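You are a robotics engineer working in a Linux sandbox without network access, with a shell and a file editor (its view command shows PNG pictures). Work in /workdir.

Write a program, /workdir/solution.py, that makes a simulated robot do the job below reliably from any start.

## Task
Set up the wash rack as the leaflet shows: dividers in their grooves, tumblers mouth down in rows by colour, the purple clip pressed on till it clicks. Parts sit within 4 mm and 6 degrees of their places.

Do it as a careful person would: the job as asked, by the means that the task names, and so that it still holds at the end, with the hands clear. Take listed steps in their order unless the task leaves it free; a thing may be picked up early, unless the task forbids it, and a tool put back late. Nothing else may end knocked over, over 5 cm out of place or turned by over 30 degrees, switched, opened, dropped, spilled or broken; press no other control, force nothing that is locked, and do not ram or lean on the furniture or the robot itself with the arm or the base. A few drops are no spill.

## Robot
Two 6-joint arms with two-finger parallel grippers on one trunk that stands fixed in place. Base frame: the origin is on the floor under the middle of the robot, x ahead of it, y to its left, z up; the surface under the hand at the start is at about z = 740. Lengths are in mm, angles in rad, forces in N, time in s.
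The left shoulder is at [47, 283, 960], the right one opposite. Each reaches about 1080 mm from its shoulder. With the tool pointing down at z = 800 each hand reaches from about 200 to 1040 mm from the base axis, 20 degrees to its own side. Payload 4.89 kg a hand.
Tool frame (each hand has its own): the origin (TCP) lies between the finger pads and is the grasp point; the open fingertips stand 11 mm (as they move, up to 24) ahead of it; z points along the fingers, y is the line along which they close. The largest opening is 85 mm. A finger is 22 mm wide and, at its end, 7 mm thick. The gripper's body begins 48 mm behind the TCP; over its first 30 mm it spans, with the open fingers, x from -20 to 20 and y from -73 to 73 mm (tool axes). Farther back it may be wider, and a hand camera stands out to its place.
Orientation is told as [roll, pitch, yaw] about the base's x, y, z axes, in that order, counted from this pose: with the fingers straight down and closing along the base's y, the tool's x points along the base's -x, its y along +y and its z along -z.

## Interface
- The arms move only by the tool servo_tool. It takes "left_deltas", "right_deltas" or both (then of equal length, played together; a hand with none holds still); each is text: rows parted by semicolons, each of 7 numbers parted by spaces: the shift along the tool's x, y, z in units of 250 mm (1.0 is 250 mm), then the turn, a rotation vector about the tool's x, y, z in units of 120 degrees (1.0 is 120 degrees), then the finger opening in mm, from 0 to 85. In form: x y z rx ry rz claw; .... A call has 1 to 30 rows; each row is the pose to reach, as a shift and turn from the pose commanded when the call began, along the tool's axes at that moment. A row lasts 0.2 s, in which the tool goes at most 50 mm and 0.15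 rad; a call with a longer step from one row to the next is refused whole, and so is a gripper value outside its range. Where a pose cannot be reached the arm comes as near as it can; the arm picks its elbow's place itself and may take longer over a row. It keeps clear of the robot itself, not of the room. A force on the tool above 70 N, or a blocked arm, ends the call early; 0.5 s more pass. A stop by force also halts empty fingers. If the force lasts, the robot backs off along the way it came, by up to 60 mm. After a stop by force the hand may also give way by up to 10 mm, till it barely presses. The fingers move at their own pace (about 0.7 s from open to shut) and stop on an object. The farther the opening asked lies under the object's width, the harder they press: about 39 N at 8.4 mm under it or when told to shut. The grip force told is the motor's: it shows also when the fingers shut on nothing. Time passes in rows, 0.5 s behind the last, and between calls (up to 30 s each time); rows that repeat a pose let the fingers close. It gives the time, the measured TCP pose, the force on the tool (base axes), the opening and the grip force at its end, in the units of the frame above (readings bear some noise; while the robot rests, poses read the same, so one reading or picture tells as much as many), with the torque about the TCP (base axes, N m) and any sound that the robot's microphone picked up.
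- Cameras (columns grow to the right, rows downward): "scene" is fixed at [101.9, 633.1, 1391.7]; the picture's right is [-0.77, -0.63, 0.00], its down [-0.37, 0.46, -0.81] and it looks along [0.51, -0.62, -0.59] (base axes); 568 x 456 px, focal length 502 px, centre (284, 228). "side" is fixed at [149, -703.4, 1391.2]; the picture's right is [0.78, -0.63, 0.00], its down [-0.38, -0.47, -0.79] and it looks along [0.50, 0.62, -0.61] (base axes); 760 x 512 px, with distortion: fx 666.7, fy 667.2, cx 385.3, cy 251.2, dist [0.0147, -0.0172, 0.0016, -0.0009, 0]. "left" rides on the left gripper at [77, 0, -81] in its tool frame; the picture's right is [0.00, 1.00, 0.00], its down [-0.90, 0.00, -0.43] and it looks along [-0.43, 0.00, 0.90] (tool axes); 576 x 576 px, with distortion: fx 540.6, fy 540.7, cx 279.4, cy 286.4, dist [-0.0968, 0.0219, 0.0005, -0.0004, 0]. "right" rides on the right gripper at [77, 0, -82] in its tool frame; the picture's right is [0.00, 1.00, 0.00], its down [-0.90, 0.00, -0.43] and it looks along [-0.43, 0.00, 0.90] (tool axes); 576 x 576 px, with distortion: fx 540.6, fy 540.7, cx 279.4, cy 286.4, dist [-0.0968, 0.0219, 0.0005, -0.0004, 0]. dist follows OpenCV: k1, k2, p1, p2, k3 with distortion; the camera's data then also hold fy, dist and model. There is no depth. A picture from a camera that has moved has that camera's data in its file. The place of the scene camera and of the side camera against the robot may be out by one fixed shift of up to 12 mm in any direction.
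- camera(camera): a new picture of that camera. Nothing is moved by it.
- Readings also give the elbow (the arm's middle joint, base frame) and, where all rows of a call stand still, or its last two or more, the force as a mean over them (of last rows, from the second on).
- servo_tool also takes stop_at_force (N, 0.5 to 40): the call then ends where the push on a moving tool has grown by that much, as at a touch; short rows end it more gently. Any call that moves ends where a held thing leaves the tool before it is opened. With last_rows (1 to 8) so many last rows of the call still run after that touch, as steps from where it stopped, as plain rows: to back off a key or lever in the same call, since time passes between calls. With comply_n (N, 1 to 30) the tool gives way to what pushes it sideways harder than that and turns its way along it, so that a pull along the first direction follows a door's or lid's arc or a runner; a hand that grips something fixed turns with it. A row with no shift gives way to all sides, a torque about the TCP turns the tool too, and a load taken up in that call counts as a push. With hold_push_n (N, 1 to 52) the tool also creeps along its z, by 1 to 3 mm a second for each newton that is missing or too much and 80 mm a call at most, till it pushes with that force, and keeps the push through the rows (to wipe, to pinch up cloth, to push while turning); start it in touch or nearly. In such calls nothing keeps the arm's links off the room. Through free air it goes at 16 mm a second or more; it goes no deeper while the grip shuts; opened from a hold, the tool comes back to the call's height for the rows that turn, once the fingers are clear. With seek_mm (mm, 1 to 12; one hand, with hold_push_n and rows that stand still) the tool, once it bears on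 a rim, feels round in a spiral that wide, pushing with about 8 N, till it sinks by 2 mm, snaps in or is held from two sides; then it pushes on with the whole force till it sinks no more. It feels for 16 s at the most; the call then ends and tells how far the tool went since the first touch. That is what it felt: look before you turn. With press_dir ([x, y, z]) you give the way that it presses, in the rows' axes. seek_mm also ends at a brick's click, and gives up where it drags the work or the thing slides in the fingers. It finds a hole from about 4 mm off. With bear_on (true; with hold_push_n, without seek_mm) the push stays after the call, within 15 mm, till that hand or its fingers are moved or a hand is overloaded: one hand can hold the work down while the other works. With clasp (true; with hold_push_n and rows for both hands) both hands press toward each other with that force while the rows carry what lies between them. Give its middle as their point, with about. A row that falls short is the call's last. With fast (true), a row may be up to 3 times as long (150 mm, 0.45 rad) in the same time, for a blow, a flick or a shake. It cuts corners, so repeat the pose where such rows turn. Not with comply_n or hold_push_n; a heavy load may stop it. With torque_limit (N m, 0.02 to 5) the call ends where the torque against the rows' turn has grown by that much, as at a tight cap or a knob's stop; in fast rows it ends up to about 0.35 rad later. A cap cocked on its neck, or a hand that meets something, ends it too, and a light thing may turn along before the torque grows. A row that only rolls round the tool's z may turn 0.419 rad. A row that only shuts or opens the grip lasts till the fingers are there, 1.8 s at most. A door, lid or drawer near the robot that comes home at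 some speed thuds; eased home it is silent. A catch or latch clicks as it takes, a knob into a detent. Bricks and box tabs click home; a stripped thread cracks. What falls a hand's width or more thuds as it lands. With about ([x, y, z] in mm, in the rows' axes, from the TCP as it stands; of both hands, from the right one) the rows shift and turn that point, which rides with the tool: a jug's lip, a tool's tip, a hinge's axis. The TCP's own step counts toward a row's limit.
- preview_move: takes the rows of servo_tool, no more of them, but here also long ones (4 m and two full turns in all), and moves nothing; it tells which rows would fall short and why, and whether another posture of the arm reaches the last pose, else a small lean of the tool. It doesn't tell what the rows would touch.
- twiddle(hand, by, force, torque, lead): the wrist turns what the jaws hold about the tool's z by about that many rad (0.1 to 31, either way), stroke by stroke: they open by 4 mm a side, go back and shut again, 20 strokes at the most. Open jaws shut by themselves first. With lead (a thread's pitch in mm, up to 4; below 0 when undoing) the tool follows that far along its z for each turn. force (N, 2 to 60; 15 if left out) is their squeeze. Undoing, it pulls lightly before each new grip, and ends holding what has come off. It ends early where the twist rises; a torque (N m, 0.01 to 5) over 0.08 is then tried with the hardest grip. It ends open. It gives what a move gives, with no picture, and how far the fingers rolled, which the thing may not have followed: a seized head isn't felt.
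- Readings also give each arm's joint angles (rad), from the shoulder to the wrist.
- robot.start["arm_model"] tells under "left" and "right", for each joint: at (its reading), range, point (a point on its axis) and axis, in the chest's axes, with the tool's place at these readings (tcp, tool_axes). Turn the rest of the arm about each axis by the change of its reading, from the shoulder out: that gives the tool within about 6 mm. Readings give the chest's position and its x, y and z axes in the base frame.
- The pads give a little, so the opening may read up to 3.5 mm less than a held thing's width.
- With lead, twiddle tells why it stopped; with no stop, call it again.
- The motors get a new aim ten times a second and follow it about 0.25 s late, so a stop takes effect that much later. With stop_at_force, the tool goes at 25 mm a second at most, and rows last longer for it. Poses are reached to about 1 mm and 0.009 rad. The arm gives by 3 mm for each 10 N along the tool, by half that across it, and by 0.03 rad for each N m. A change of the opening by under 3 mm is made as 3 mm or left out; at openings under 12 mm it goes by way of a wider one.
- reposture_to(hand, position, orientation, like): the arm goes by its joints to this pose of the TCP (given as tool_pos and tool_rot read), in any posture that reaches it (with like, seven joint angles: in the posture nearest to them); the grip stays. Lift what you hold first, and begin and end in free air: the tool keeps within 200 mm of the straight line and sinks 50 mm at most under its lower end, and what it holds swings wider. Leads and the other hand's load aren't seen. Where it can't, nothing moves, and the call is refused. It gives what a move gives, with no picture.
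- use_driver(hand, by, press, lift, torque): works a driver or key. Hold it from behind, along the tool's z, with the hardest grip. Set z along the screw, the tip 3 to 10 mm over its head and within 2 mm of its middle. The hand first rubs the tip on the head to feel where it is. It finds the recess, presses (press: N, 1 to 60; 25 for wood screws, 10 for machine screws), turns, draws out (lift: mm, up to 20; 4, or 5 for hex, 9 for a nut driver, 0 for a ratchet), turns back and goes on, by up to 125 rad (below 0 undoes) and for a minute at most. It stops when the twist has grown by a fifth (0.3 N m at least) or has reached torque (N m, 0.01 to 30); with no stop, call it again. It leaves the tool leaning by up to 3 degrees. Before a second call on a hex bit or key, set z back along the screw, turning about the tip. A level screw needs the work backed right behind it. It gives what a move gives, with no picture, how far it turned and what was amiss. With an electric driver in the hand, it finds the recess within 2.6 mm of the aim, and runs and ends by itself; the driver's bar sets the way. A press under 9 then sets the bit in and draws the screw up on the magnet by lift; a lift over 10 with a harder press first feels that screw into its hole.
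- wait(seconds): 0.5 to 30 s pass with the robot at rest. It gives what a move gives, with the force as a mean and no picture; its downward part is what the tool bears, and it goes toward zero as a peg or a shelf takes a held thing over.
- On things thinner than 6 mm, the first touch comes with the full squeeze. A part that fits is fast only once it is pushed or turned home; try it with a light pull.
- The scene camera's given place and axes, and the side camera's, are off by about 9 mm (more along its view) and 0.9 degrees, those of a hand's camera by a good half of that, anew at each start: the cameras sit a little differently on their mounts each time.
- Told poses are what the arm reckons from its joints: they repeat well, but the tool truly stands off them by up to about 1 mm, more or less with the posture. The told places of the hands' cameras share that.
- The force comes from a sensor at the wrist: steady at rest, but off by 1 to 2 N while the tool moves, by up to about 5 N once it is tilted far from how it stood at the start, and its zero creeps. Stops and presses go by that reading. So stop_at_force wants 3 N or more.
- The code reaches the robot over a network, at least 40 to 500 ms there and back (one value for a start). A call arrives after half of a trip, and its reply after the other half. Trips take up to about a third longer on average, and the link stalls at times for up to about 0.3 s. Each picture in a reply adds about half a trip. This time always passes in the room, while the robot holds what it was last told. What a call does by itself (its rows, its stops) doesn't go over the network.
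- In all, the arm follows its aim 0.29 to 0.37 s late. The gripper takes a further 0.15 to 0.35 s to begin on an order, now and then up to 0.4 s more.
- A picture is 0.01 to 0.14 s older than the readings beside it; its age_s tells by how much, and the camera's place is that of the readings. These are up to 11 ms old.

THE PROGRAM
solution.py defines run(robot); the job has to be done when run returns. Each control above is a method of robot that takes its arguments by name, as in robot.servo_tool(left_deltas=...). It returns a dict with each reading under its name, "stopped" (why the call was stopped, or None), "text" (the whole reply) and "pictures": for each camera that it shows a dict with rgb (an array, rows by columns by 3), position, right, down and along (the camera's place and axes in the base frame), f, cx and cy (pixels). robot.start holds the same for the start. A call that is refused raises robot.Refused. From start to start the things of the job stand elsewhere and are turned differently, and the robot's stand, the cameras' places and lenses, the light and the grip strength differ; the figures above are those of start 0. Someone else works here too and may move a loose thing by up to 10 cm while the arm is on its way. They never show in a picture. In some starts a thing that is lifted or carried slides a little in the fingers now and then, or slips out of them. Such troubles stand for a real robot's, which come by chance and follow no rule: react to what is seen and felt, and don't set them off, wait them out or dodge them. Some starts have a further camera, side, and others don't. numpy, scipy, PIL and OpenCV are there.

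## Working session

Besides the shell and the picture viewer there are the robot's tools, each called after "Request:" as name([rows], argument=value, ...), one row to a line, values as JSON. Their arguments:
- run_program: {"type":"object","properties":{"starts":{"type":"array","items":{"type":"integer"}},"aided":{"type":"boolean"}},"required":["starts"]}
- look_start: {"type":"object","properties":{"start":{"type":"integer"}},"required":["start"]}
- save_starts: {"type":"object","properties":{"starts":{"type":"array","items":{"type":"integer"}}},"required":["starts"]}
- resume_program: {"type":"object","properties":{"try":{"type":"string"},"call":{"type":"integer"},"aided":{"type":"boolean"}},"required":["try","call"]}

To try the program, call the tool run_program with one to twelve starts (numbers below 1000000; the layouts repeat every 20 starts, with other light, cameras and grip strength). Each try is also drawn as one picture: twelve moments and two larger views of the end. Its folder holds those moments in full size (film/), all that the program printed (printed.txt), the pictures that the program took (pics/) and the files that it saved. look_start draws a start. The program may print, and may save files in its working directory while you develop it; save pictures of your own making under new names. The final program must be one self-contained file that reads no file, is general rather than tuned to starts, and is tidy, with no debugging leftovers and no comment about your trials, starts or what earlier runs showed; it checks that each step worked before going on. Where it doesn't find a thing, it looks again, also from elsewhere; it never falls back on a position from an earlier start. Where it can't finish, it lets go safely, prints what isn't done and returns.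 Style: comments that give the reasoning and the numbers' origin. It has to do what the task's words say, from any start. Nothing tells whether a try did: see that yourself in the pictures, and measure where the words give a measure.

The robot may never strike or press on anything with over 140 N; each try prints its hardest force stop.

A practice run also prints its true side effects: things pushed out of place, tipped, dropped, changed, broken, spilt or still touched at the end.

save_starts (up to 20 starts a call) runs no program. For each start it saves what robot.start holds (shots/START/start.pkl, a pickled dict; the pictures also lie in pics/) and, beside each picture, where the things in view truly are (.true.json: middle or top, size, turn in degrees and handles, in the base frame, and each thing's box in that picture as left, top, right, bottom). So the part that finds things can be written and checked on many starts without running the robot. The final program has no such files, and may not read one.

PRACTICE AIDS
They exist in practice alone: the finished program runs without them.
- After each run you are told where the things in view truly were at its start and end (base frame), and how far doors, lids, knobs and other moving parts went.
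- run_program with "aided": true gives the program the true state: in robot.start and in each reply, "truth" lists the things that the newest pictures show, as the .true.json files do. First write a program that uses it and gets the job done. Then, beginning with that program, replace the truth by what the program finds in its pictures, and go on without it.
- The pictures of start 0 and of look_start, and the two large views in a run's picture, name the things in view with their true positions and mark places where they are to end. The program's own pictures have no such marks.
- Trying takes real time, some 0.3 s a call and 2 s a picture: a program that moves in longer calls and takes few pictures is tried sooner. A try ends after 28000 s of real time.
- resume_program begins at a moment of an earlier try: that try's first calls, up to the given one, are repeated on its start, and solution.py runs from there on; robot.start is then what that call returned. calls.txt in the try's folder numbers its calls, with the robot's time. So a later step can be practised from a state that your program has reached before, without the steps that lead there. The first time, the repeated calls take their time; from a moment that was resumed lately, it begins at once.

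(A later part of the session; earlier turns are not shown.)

View /workdir/tmp/a.png

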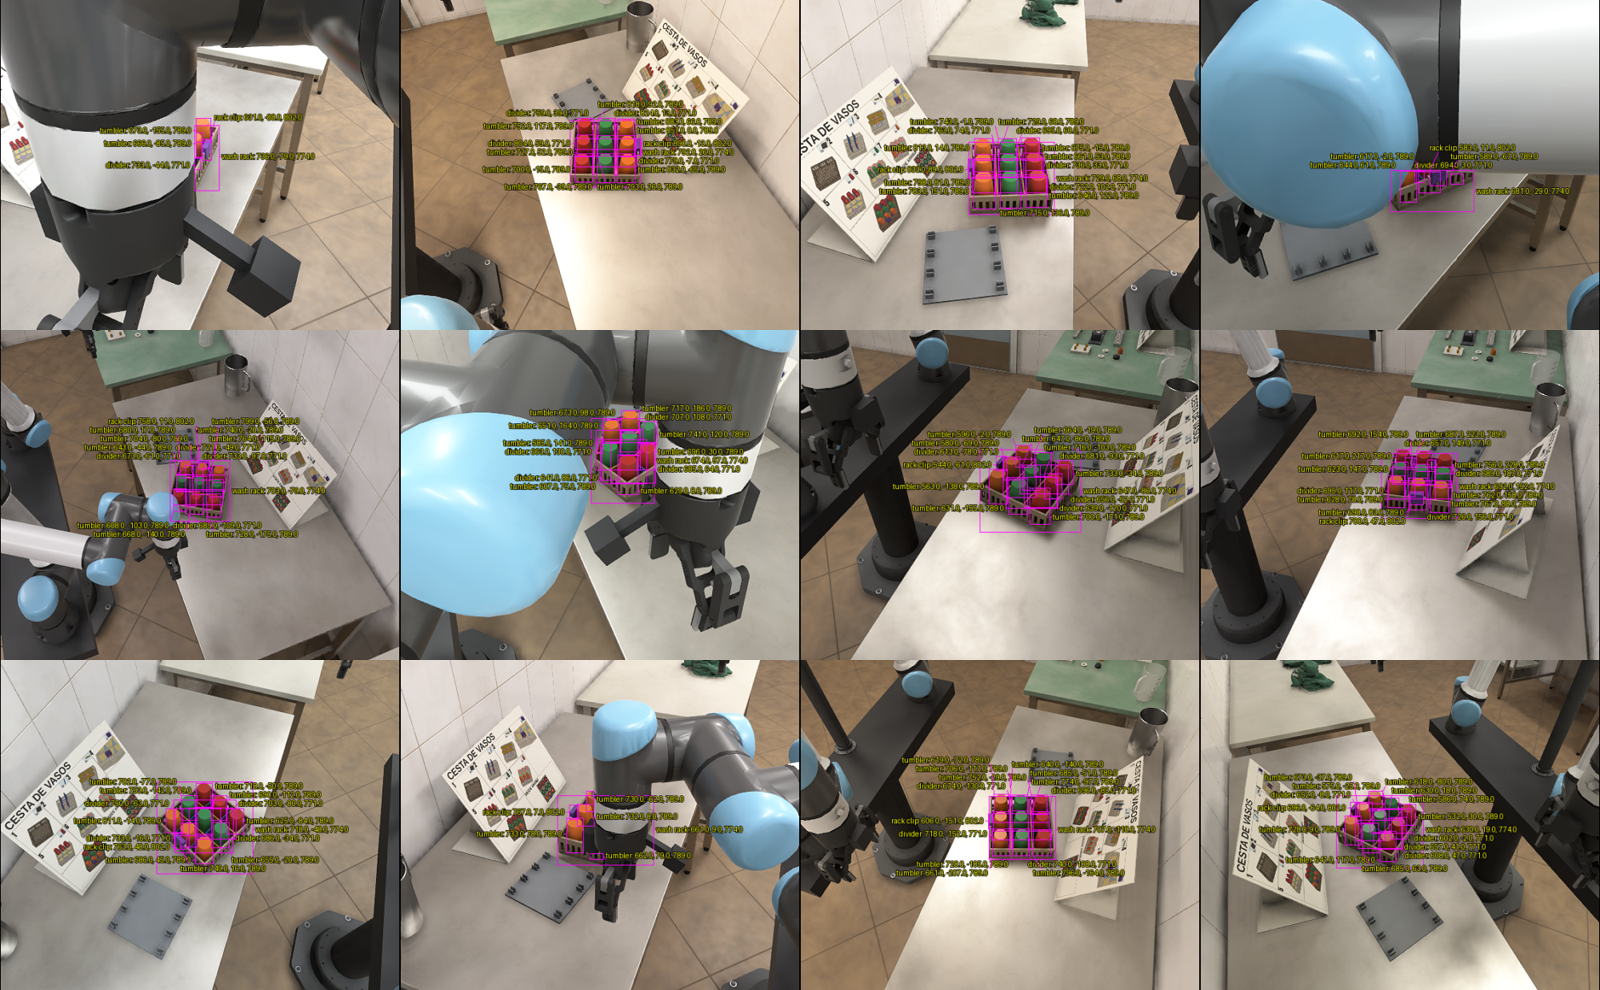

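View /workdir/runs/032_start133/film.png

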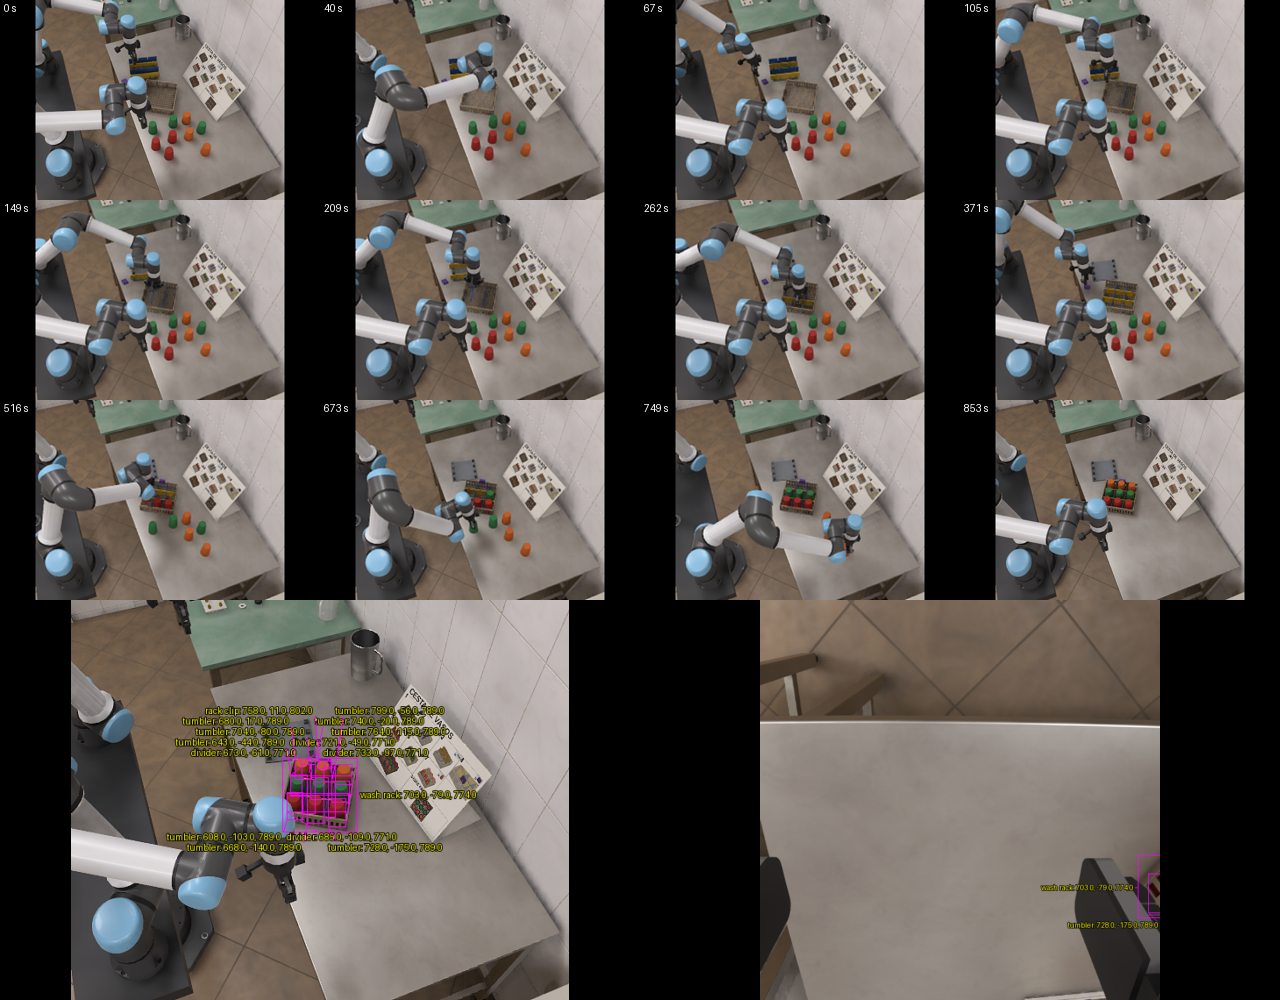

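Request:
run_program(starts=[141,142,143,144,145,146,147,148], aided=false)

```text
start 141: the program ran to its end; ended at 778 s after 375 calls; force stops 0; side effects: none; picture: runs/033_start141/film.png
truly, at the start (base frame, mm): 
truly, at the end (base frame, mm): wash rack middle [712.0, 12.0, 774.0], turned -28.0 degrees; divider middle [681.0, 28.0, 771.0], turned 62.0 degrees; divider middle [729.0, 43.0, 771.0], turned -28.0 degrees; divider middle [743.0, -5.0, 771.0], turned 62.0 degrees; divider middle [695.0, -19.0, 771.0], turned -28.0 degrees; tumbler middle [744.0, 75.0, 789.0], turned -21.0 degrees; tumbler middle [807.0, 41.0, 789.0], turned -78.0 degrees; tumbler middle [682.0, 107.0, 789.0], turned 23.0 degrees; tumbler middle [712.0, 12.0, 789.0], turned -93.0 degrees; tumbler middle [650.0, 46.0, 789.0], turned -36.0 degrees; tumbler middle [774.0, -22.0, 789.0], turned -146.0 degrees; tumbler middle [679.0, -48.0, 789.0], turned -14.0 degrees; tumbler middle [742.0, -81.0, 789.0], turned -58.0 degrees; tumbler middle [618.0, -17.0, 789.0], turned -27.0 degrees; rack clip middle [663.0, -82.0, 802.0], turned 152.0 degrees
Trouble: the purple clip was not between the fingers
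The rack is set up.

start 142: the program ran to its end; ended at 623 s after 331 calls; force stops 0; side effects: none; picture: runs/033_start142/film.png
truly, at the start (base frame, mm): 
truly, at the end (base frame, mm): wash rack middle [654.0, -55.0, 774.0], turned 78.0 degrees; divider middle [647.0, -89.0, 771.0], turned -11.0 degrees; divider middle [688.0, -62.0, 771.0], turned -102.0 degrees; divider middle [661.0, -21.0, 771.0], turned -12.0 degrees; divider middle [620.0, -48.0, 771.0], turned -102.0 degrees; tumbler middle [599.0, 29.0, 789.0], turned 7.0 degrees; tumbler middle [586.0, -41.0, 789.0], turned -81.0 degrees; tumbler middle [570.0, -111.0, 789.0], turned -96.0 degrees; tumbler middle [655.0, -54.0, 789.0], turned -77.0 degrees; tumbler middle [639.0, -124.0, 789.0], turned -79.0 degrees; tumbler middle [668.0, 14.0, 789.0], turned -7.0 degrees; tumbler middle [737.0, -1.0, 789.0], turned -5.0 degrees; tumbler middle [723.0, -69.0, 789.0], turned -104.0 degrees; tumbler middle [709.0, -138.0, 789.0], turned -103.0 degrees; rack clip middle [757.0, -76.0, 802.0], turned -102.0 degrees
The rack is set up.

start 143: the program ran to its end; ended at 908 s after 472 calls; force stops 0; side effects: none; picture: runs/033_start143/film.png
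truly, at the start (base frame, mm): 
truly, at the end (base frame, mm): wash rack middle [761.0, 48.0, 774.0], turned 126.0 degrees; divider middle [782.0, 20.0, 771.0], turned 37.0 degrees; divider middle [732.0, 27.0, 771.0], turned -53.0 degrees; divider middle [740.0, 76.0, 771.0], turned 36.0 degrees; divider middle [789.0, 69.0, 771.0], turned -53.0 degrees; tumbler middle [705.0, 7.0, 789.0], turned -137.0 degrees; tumbler middle [664.0, 63.0, 789.0], turned -156.0 degrees; tumbler middle [745.0, -49.0, 789.0], turned -14.0 degrees; tumbler middle [719.0, 105.0, 789.0], turned -120.0 degrees; tumbler middle [802.0, -7.0, 789.0], turned -12.0 degrees; tumbler middle [761.0, 49.0, 789.0], turned -95.0 degrees; tumbler middle [859.0, 35.0, 789.0], turned -49.0 degrees; tumbler middle [775.0, 146.0, 789.0], turned -140.0 degrees; tumbler middle [816.0, 91.0, 789.0], turned -84.0 degrees; rack clip middle [846.0, 111.0, 802.0], turned -53.0 degrees
Trouble: the red tumbler slipped out of the hand
Trouble: the green tumbler slipped out of the hand
The rack is set up.

start 144: the program ran to its end; ended at 717 s after 378 calls; force stops 0; side effects: none; picture: runs/033_start144/film.png
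truly, at the start (base frame, mm): 
truly, at the end (base frame, mm): wash rack middle [749.0, 47.0, 774.0], turned -41.0 degrees; divider middle [722.0, 70.0, 771.0], turned 49.0 degrees; divider middle [727.0, 21.0, 771.0], turned -41.0 degrees; divider middle [776.0, 25.0, 771.0], turned 49.0 degrees; divider middle [772.0, 74.0, 771.0], turned -40.0 degrees; tumbler middle [795.0, 100.0, 789.0], turned -113.0 degrees; tumbler middle [848.0, 55.0, 789.0], turned -61.0 degrees; tumbler middle [742.0, 147.0, 789.0], turned -53.0 degrees; tumbler middle [749.0, 48.0, 789.0], turned -117.0 degrees; tumbler middle [696.0, 94.0, 789.0], turned -56.0 degrees; tumbler middle [803.0, 2.0, 789.0], turned -83.0 degrees; tumbler middle [757.0, -51.0, 789.0], turned -42.0 degrees; tumbler middle [704.0, -4.0, 789.0], turned -41.0 degrees; tumbler middle [651.0, 39.0, 789.0], turned -52.0 degrees; rack clip middle [681.0, -33.0, 802.0], turned 139.0 degrees
Trouble: the purple clip was not between the fingers
The rack is set up.

start 145: the program ran to its end; ended at 733 s after 318 calls; force stops 0; side effects: none; picture: runs/033_start145/film.png
truly, at the start (base frame, mm): 
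truly, at the end (base frame, mm): wash rack middle [655.0, 99.0, 774.0], turned 41.0 degrees; divider middle [629.0, 76.0, 771.0], turned -49.0 degrees; divider middle [679.0, 74.0, 771.0], turned 41.0 degrees; divider middle [682.0, 122.0, 771.0], turned -49.0 degrees; divider middle [631.0, 126.0, 771.0], turned 41.0 degrees; tumbler middle [556.0, 106.0, 789.0], turned -79.0 degrees; tumbler middle [662.0, 199.0, 789.0], turned 13.0 degrees; tumbler middle [610.0, 152.0, 789.0], turned -16.0 degrees; tumbler middle [708.0, 145.0, 789.0], turned -99.0 degrees; tumbler middle [603.0, 53.0, 789.0], turned -69.0 degrees; tumbler middle [655.0, 99.0, 789.0], turned -83.0 degrees; tumbler middle [649.0, -1.0, 789.0], turned -141.0 degrees; tumbler middle [701.0, 46.0, 789.0], turned -160.0 degrees; tumbler middle [753.0, 93.0, 789.0], turned -50.0 degrees; rack clip middle [725.0, 20.0, 802.0], turned -138.0 degrees; divider holder middle [665.0, 412.0, 751.0], turned -116.0 degrees
The rack is set up.

start 146: the program ran to its end; ended at 764 s after 428 calls; force stops 0; side effects: none; picture: runs/033_start146/film.png
truly, at the start (base frame, mm): 
truly, at the end (base frame, mm): wash rack middle [838.0, 70.0, 774.0], turned -164.0 degrees; divider middle [872.0, 80.0, 771.0], turned -74.0 degrees; divider middle [828.0, 103.0, 771.0], turned 16.0 degrees; divider middle [804.0, 60.0, 771.0], turned -74.0 degrees; divider middle [847.0, 36.0, 771.0], turned 16.0 degrees; tumbler middle [858.0, 2.0, 789.0], turned -111.0 degrees; tumbler middle [790.0, -16.0, 789.0], turned -57.0 degrees; tumbler middle [926.0, 22.0, 789.0], turned -64.0 degrees; tumbler middle [771.0, 51.0, 789.0], turned -21.0 degrees; tumbler middle [907.0, 91.0, 789.0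], turned -105.0 degrees; tumbler middle [838.0, 69.0, 789.0], turned -10.0 degrees; tumbler middle [752.0, 119.0, 789.0], turned -15.0 degrees; tumbler middle [818.0, 138.0, 789.0], turned -43.0 degrees; tumbler middle [888.0, 157.0, 789.0], turned -31.0 degrees; rack clip middle [809.0, 172.0, 802.0], turned -164.0 degrees
Trouble: the orange tumbler does not sit in its place
Trouble: the orange tumbler is not where it was
Trouble: the orange tumbler does not sit in its place
The rack is set up.

start 147: the program ran to its end; ended at 766 s after 384 calls; force stops 0; side effects: none; picture: runs/033_start147/film.png
truly, at the start (base frame, mm): 
truly, at the end (base frame, mm): wash rack middle [812.0, 79.0, 774.0], turned -9.0 degrees; divider middle [778.0, 84.0, 771.0], turned -99.0 degrees; divider middle [806.0, 44.0, 771.0], turned -9.0 degrees; divider middle [847.0, 74.0, 771.0], turned -99.0 degrees; divider middle [818.0, 114.0, 771.0], turned -9.0 degrees; tumbler middle [824.0, 149.0, 789.0], turned -106.0 degrees; tumbler middle [893.0, 139.0, 789.0], turned -130.0 degrees; tumbler middle [754.0, 159.0, 789.0], turned -78.0 degrees; tumbler middle [812.0, 79.0, 789.0], turned -77.0 degrees; tumbler middle [743.0, 90.0, 789.0], turned -101.0 degrees; tumbler middle [882.0, 69.0, 789.0], turned -55.0 degrees; tumbler middle [801.0, 11.0, 789.0], turned 9.0 degrees; tumbler middle [871.0, 0.0, 789.0], turned -55.0 degrees; tumbler middle [733.0, 20.0, 789.0], turned 9.0 degrees; rack clip middle [796.0, -26.0, 802.0], turned -8.0 degrees
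Trouble: the red tumbler is not where it was
Trouble: the green tumbler slipped out of the hand
The rack is set up.

start 148: the program ran to its end; ended at 1049 s after 509 calls; force stops 0; side effects: none; picture: runs/033_start148/film.png
truly, at the start (base frame, mm): 
truly, at the end (base frame, mm): wash rack middle [725.0, 102.0, 774.0], turned 96.0 degrees; divider middle [728.0, 68.0, 771.0], turned 6.0 degrees; divider middle [690.0, 99.0, 771.0], turned -84.0 degrees; divider middle [721.0, 137.0, 771.0], turned 6.0 degrees; divider middle [760.0, 107.0, 771.0], turned -84.0 degrees; tumbler middle [663.0, 26.0, 789.0], turned -82.0 degrees; tumbler middle [649.0, 165.0, 789.0], turned 20.0 degrees; tumbler middle [656.0, 95.0, 789.0], turned -48.0 degrees; tumbler middle [732.0, 34.0, 789.0], turned -118.0 degrees; tumbler middle [725.0, 103.0, 789.0], turned -46.0 degrees; tumbler middle [716.0, 172.0, 789.0], turned 11.0 degrees; tumbler middle [787.0, 180.0, 789.0], turned -67.0 degrees; tumbler middle [795.0, 111.0, 789.0], turned -18.0 degrees; tumbler middle [802.0, 40.0, 789.0], turned 13.0 degrees; rack clip middle [830.0, 114.0, 802.0], turned -84.0 degrees
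Trouble: the yellow divider slipped out of the hand
Trouble: the orange tumbler slipped out of the hand
Trouble: the orange tumbler slipped out of the hand
The rack is set up.
```

```bash
cd /workdir && cat > tmp/end033.txt <<'E'
141 rack 712 12 -28; d 681 28 62; d 729 43 -28; d 743 -5 62; d 695 -19 -28; t 744 75; t 807 41; t 682 107; t 712 12; t 650 46; t 774 -22; t 679 -48; t 742 -81; t 618 -17; c 663 -82 152
142 rack 654 -55 78; d 647 -89 -11; d 688 -62 -102; d 661 -21 -12; d 620 -48 -102; t 599 29; t 586 -41; t 570 -111; t 655 -54; t 639 -124; t 668 14; t 737 -1; t 723 -69; t 709 -138; c 757 -76 -102
143 rack 761 48 126; d 782 20 37; d 732 27 -53; d 740 76 36; d 789 69 -53; t 705 7; t 664 63; t 745 -49; t 719 105; t 802 -7; t 761 49; t 859 35; t 775 146; t 816 91; c 846 111 -53
144 rack 749 47 -41; d 722 70 49; d 727 21 -41; d 776 25 49; d 772 74 -40; t 795 100; t 848 55; t 742 147; t 749 48; t 696 94; t 803 2; t 757 -51; t 704 -4; t 651 39; c 681 -33 139
145 rack 655 99 41; d 629 76 -49; d 679 74 41; d 682 122 -49; d 631 126 41; t 556 106; t 662 199; t 610 152; t 708 145; t 603 53; t 655 99; t 649 -1; t 701 46; t 753 93; c 725 20 -138
146 rack 838 70 -164; d 872 80 -74; d 828 103 16; d 804 60 -74; d 847 36 16; t 858 2; t 790 -16; t 926 22; t 771 51; t 907 91; t 838 69; t 752 119; t 818 138; t 888 157; c 809 172 -164
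147 rack 812 79 -9; d 778 84 -99; d 806 44 -9; d 847 74 -99; d 818 114 -9; t 824 149; t 893 139; t 754 159; t 812 79; t 743 90; t 882 69; t 801 11; t 871 0; t 733 20; c 796 -26 -8
148 rack 725 102 96; d 728 68 6; d 690 99 -84; d 721 137 6; d 760 107 -84; t 663 26; t 649 165; t 656 95; t 732 34; t 725 103; t 716 172; t 787 180; t 795 111; t 802 40; c 830 114 -84
E
python - <<'E'
import numpy as np
from PIL import Image
import glob
for l in open('/workdir/tmp/end033.txt'):
    it=[x.split() for x in l.split(';')]; s=it[0][0]; x,y,a=map(float,it[0][2:]); c,sn=np.cos(np.radians(a)),np.sin(np.radians(a))
    w={'d':0,'t':0,'c':0}; ang=0; rows=[]
    for k,*v in it[1:]:
        v=list(map(float,v)); dx,dy=v[0]-x,v[1]-y; p=np.array([c*dx+sn*dy,-sn*dx+c*dy])
        G={'d':[(35,0),(-35,0),(0,35),(0,-35)],'t':[(i,j) for i in(-70,0,70) for j in(-70,0,70)],'c':[(0,-106)]}[k]
        w[k]=max(w[k],min(np.linalg.norm(p-g) for g in G))
        if k=='t': rows.append(int(round(p[1]/70)))
        else: ang=max(ang,abs((v[2]-a+45)%90-45))
    print(s,{k:round(float(v),1) for k,v in w.items()},'deg',ang,rows)
M=Image.new('RGB',(5*300,4*300))
for i,s in enumerate(range(129,149)):
    d=glob.glob(f'/workdir/runs/03[23]_start{s}')[0]
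    f=sorted(glob.glob(d+'/pics/*.png'))[-1]
    M.paste(Image.open(f).resize((300,300)),((i%5)*300,(i//5)*300))
M.save('/workdir/tmp/a.png')
E
cat runs/03[23]_*/printed.txt | sed 's/ \(red\|green\|orange\|blue\|yellow\|purple\) / /' | sort | uniq -c; grep -l slipped runs/03[23]_*/printed.txt | wc -l; cmp solution.py tmp/solution_final_032.py && cmp solution.py runs/033_start148/solution.py && echo same
```

```text
141 {'d': 0.6, 't': 2.0, 'c': 0.9} deg 0 [1, 1, 1, 0, 0, 0, -1, -1, -1]
142 {'d': 0.4, 't': 2.3, 'c': 1.2} deg 1.0 [1, 1, 1, 0, 0, 0, -1, -1, -1]
143 {'d': 0.8, 't': 2.5, 'c': 1.0} deg 1.0 [1, 1, 1, 0, 0, 0, -1, -1, -1]
144 {'d': 1.1, 't': 2.0, 'c': 1.5} deg 1.0 [1, 1, 1, 0, 0, 0, -1, -1, -1]
145 {'d': 1.8, 't': 1.5, 'c': 1.1} deg 1.0 [1, 1, 1, 0, 0, 0, -1, -1, -1]
146 {'d': 0.7, 't': 2.4, 'c': 0.2} deg 0 [1, 1, 1, 0, 0, 0, -1, -1, -1]
147 {'d': 0.7, 't': 2.0, 'c': 0.7} deg 1.0 [1, 1, 1, 0, 0, 0, -1, -1, -1]
148 {'d': 1.4, 't': 1.7, 'c': 1.0} deg 0 [1, 1, 1, 0, 0, 0, -1, -1, -1]
     20 The rack is set up.
      1 Trouble: the clip is not where it was
      2 Trouble: the clip was not between the fingers
      1 Trouble: the divider does not go in
      1 Trouble: the divider slipped out of the hand
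      2 Trouble: the tumbler does not sit in its place
      4 Trouble: the tumbler is not where it was
      9 Trouble: the tumbler slipped out of the hand
      1 Trouble: the tumbler was not between the fingers
6
same
```

View /workdir/tmp/a.png

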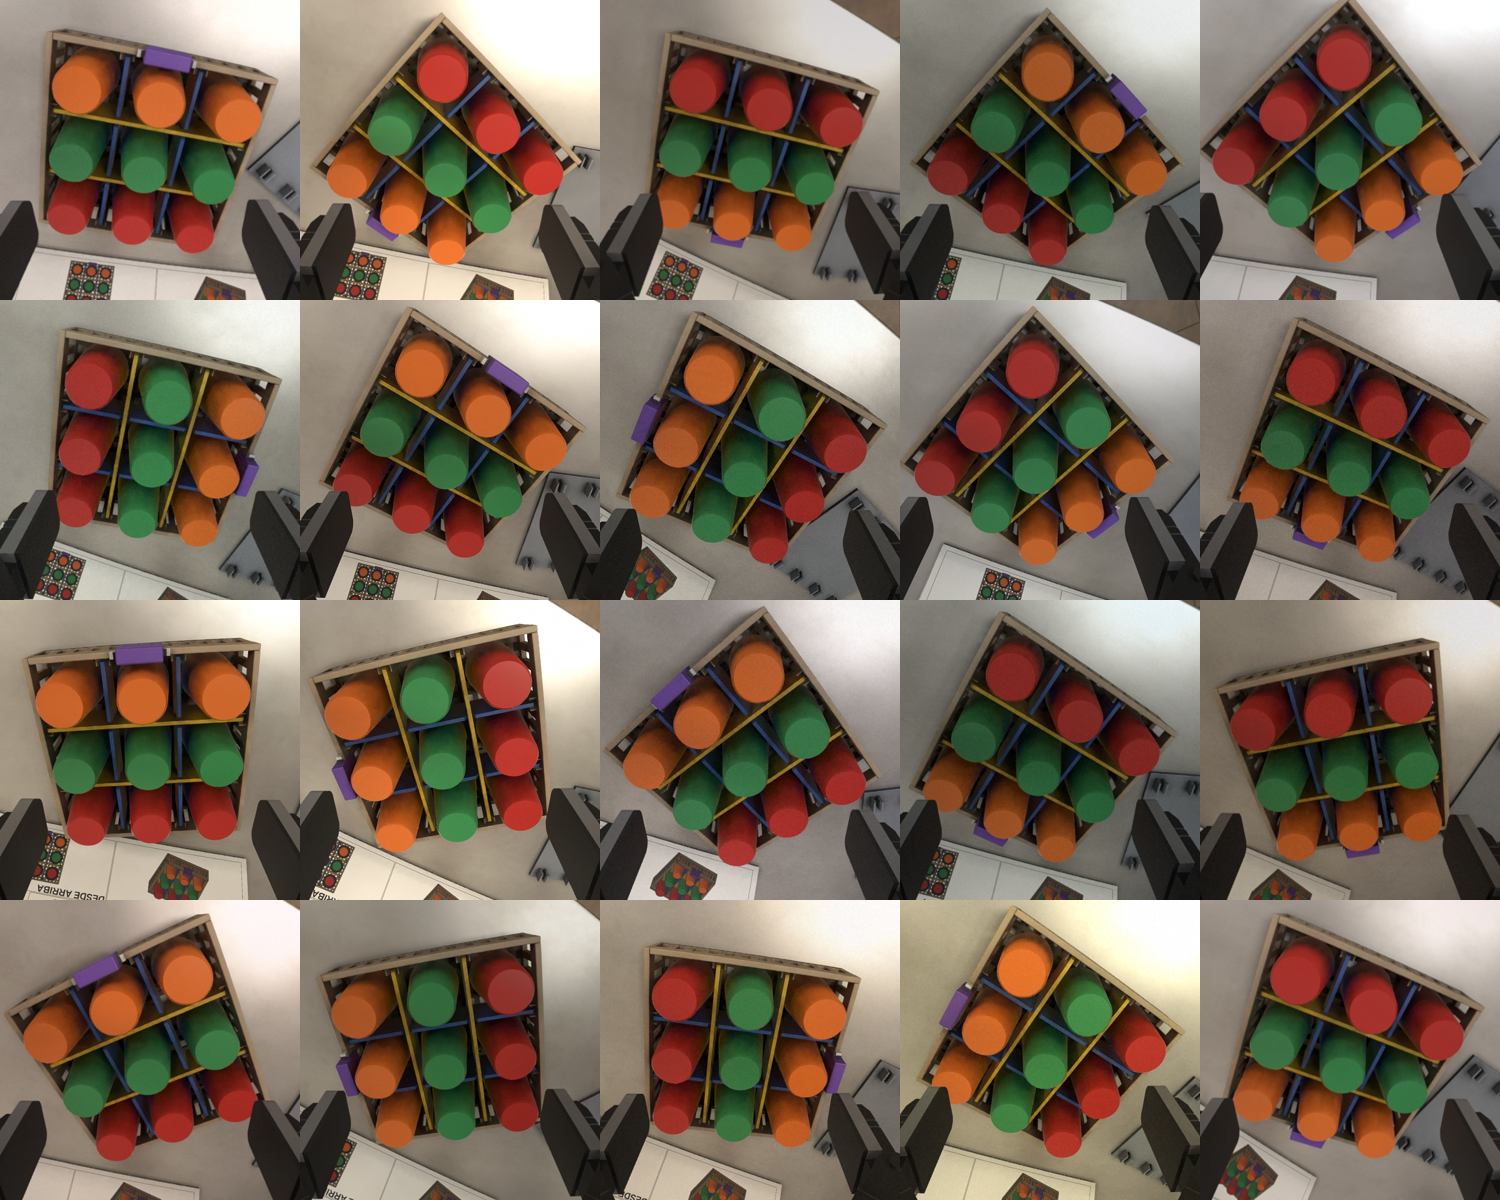

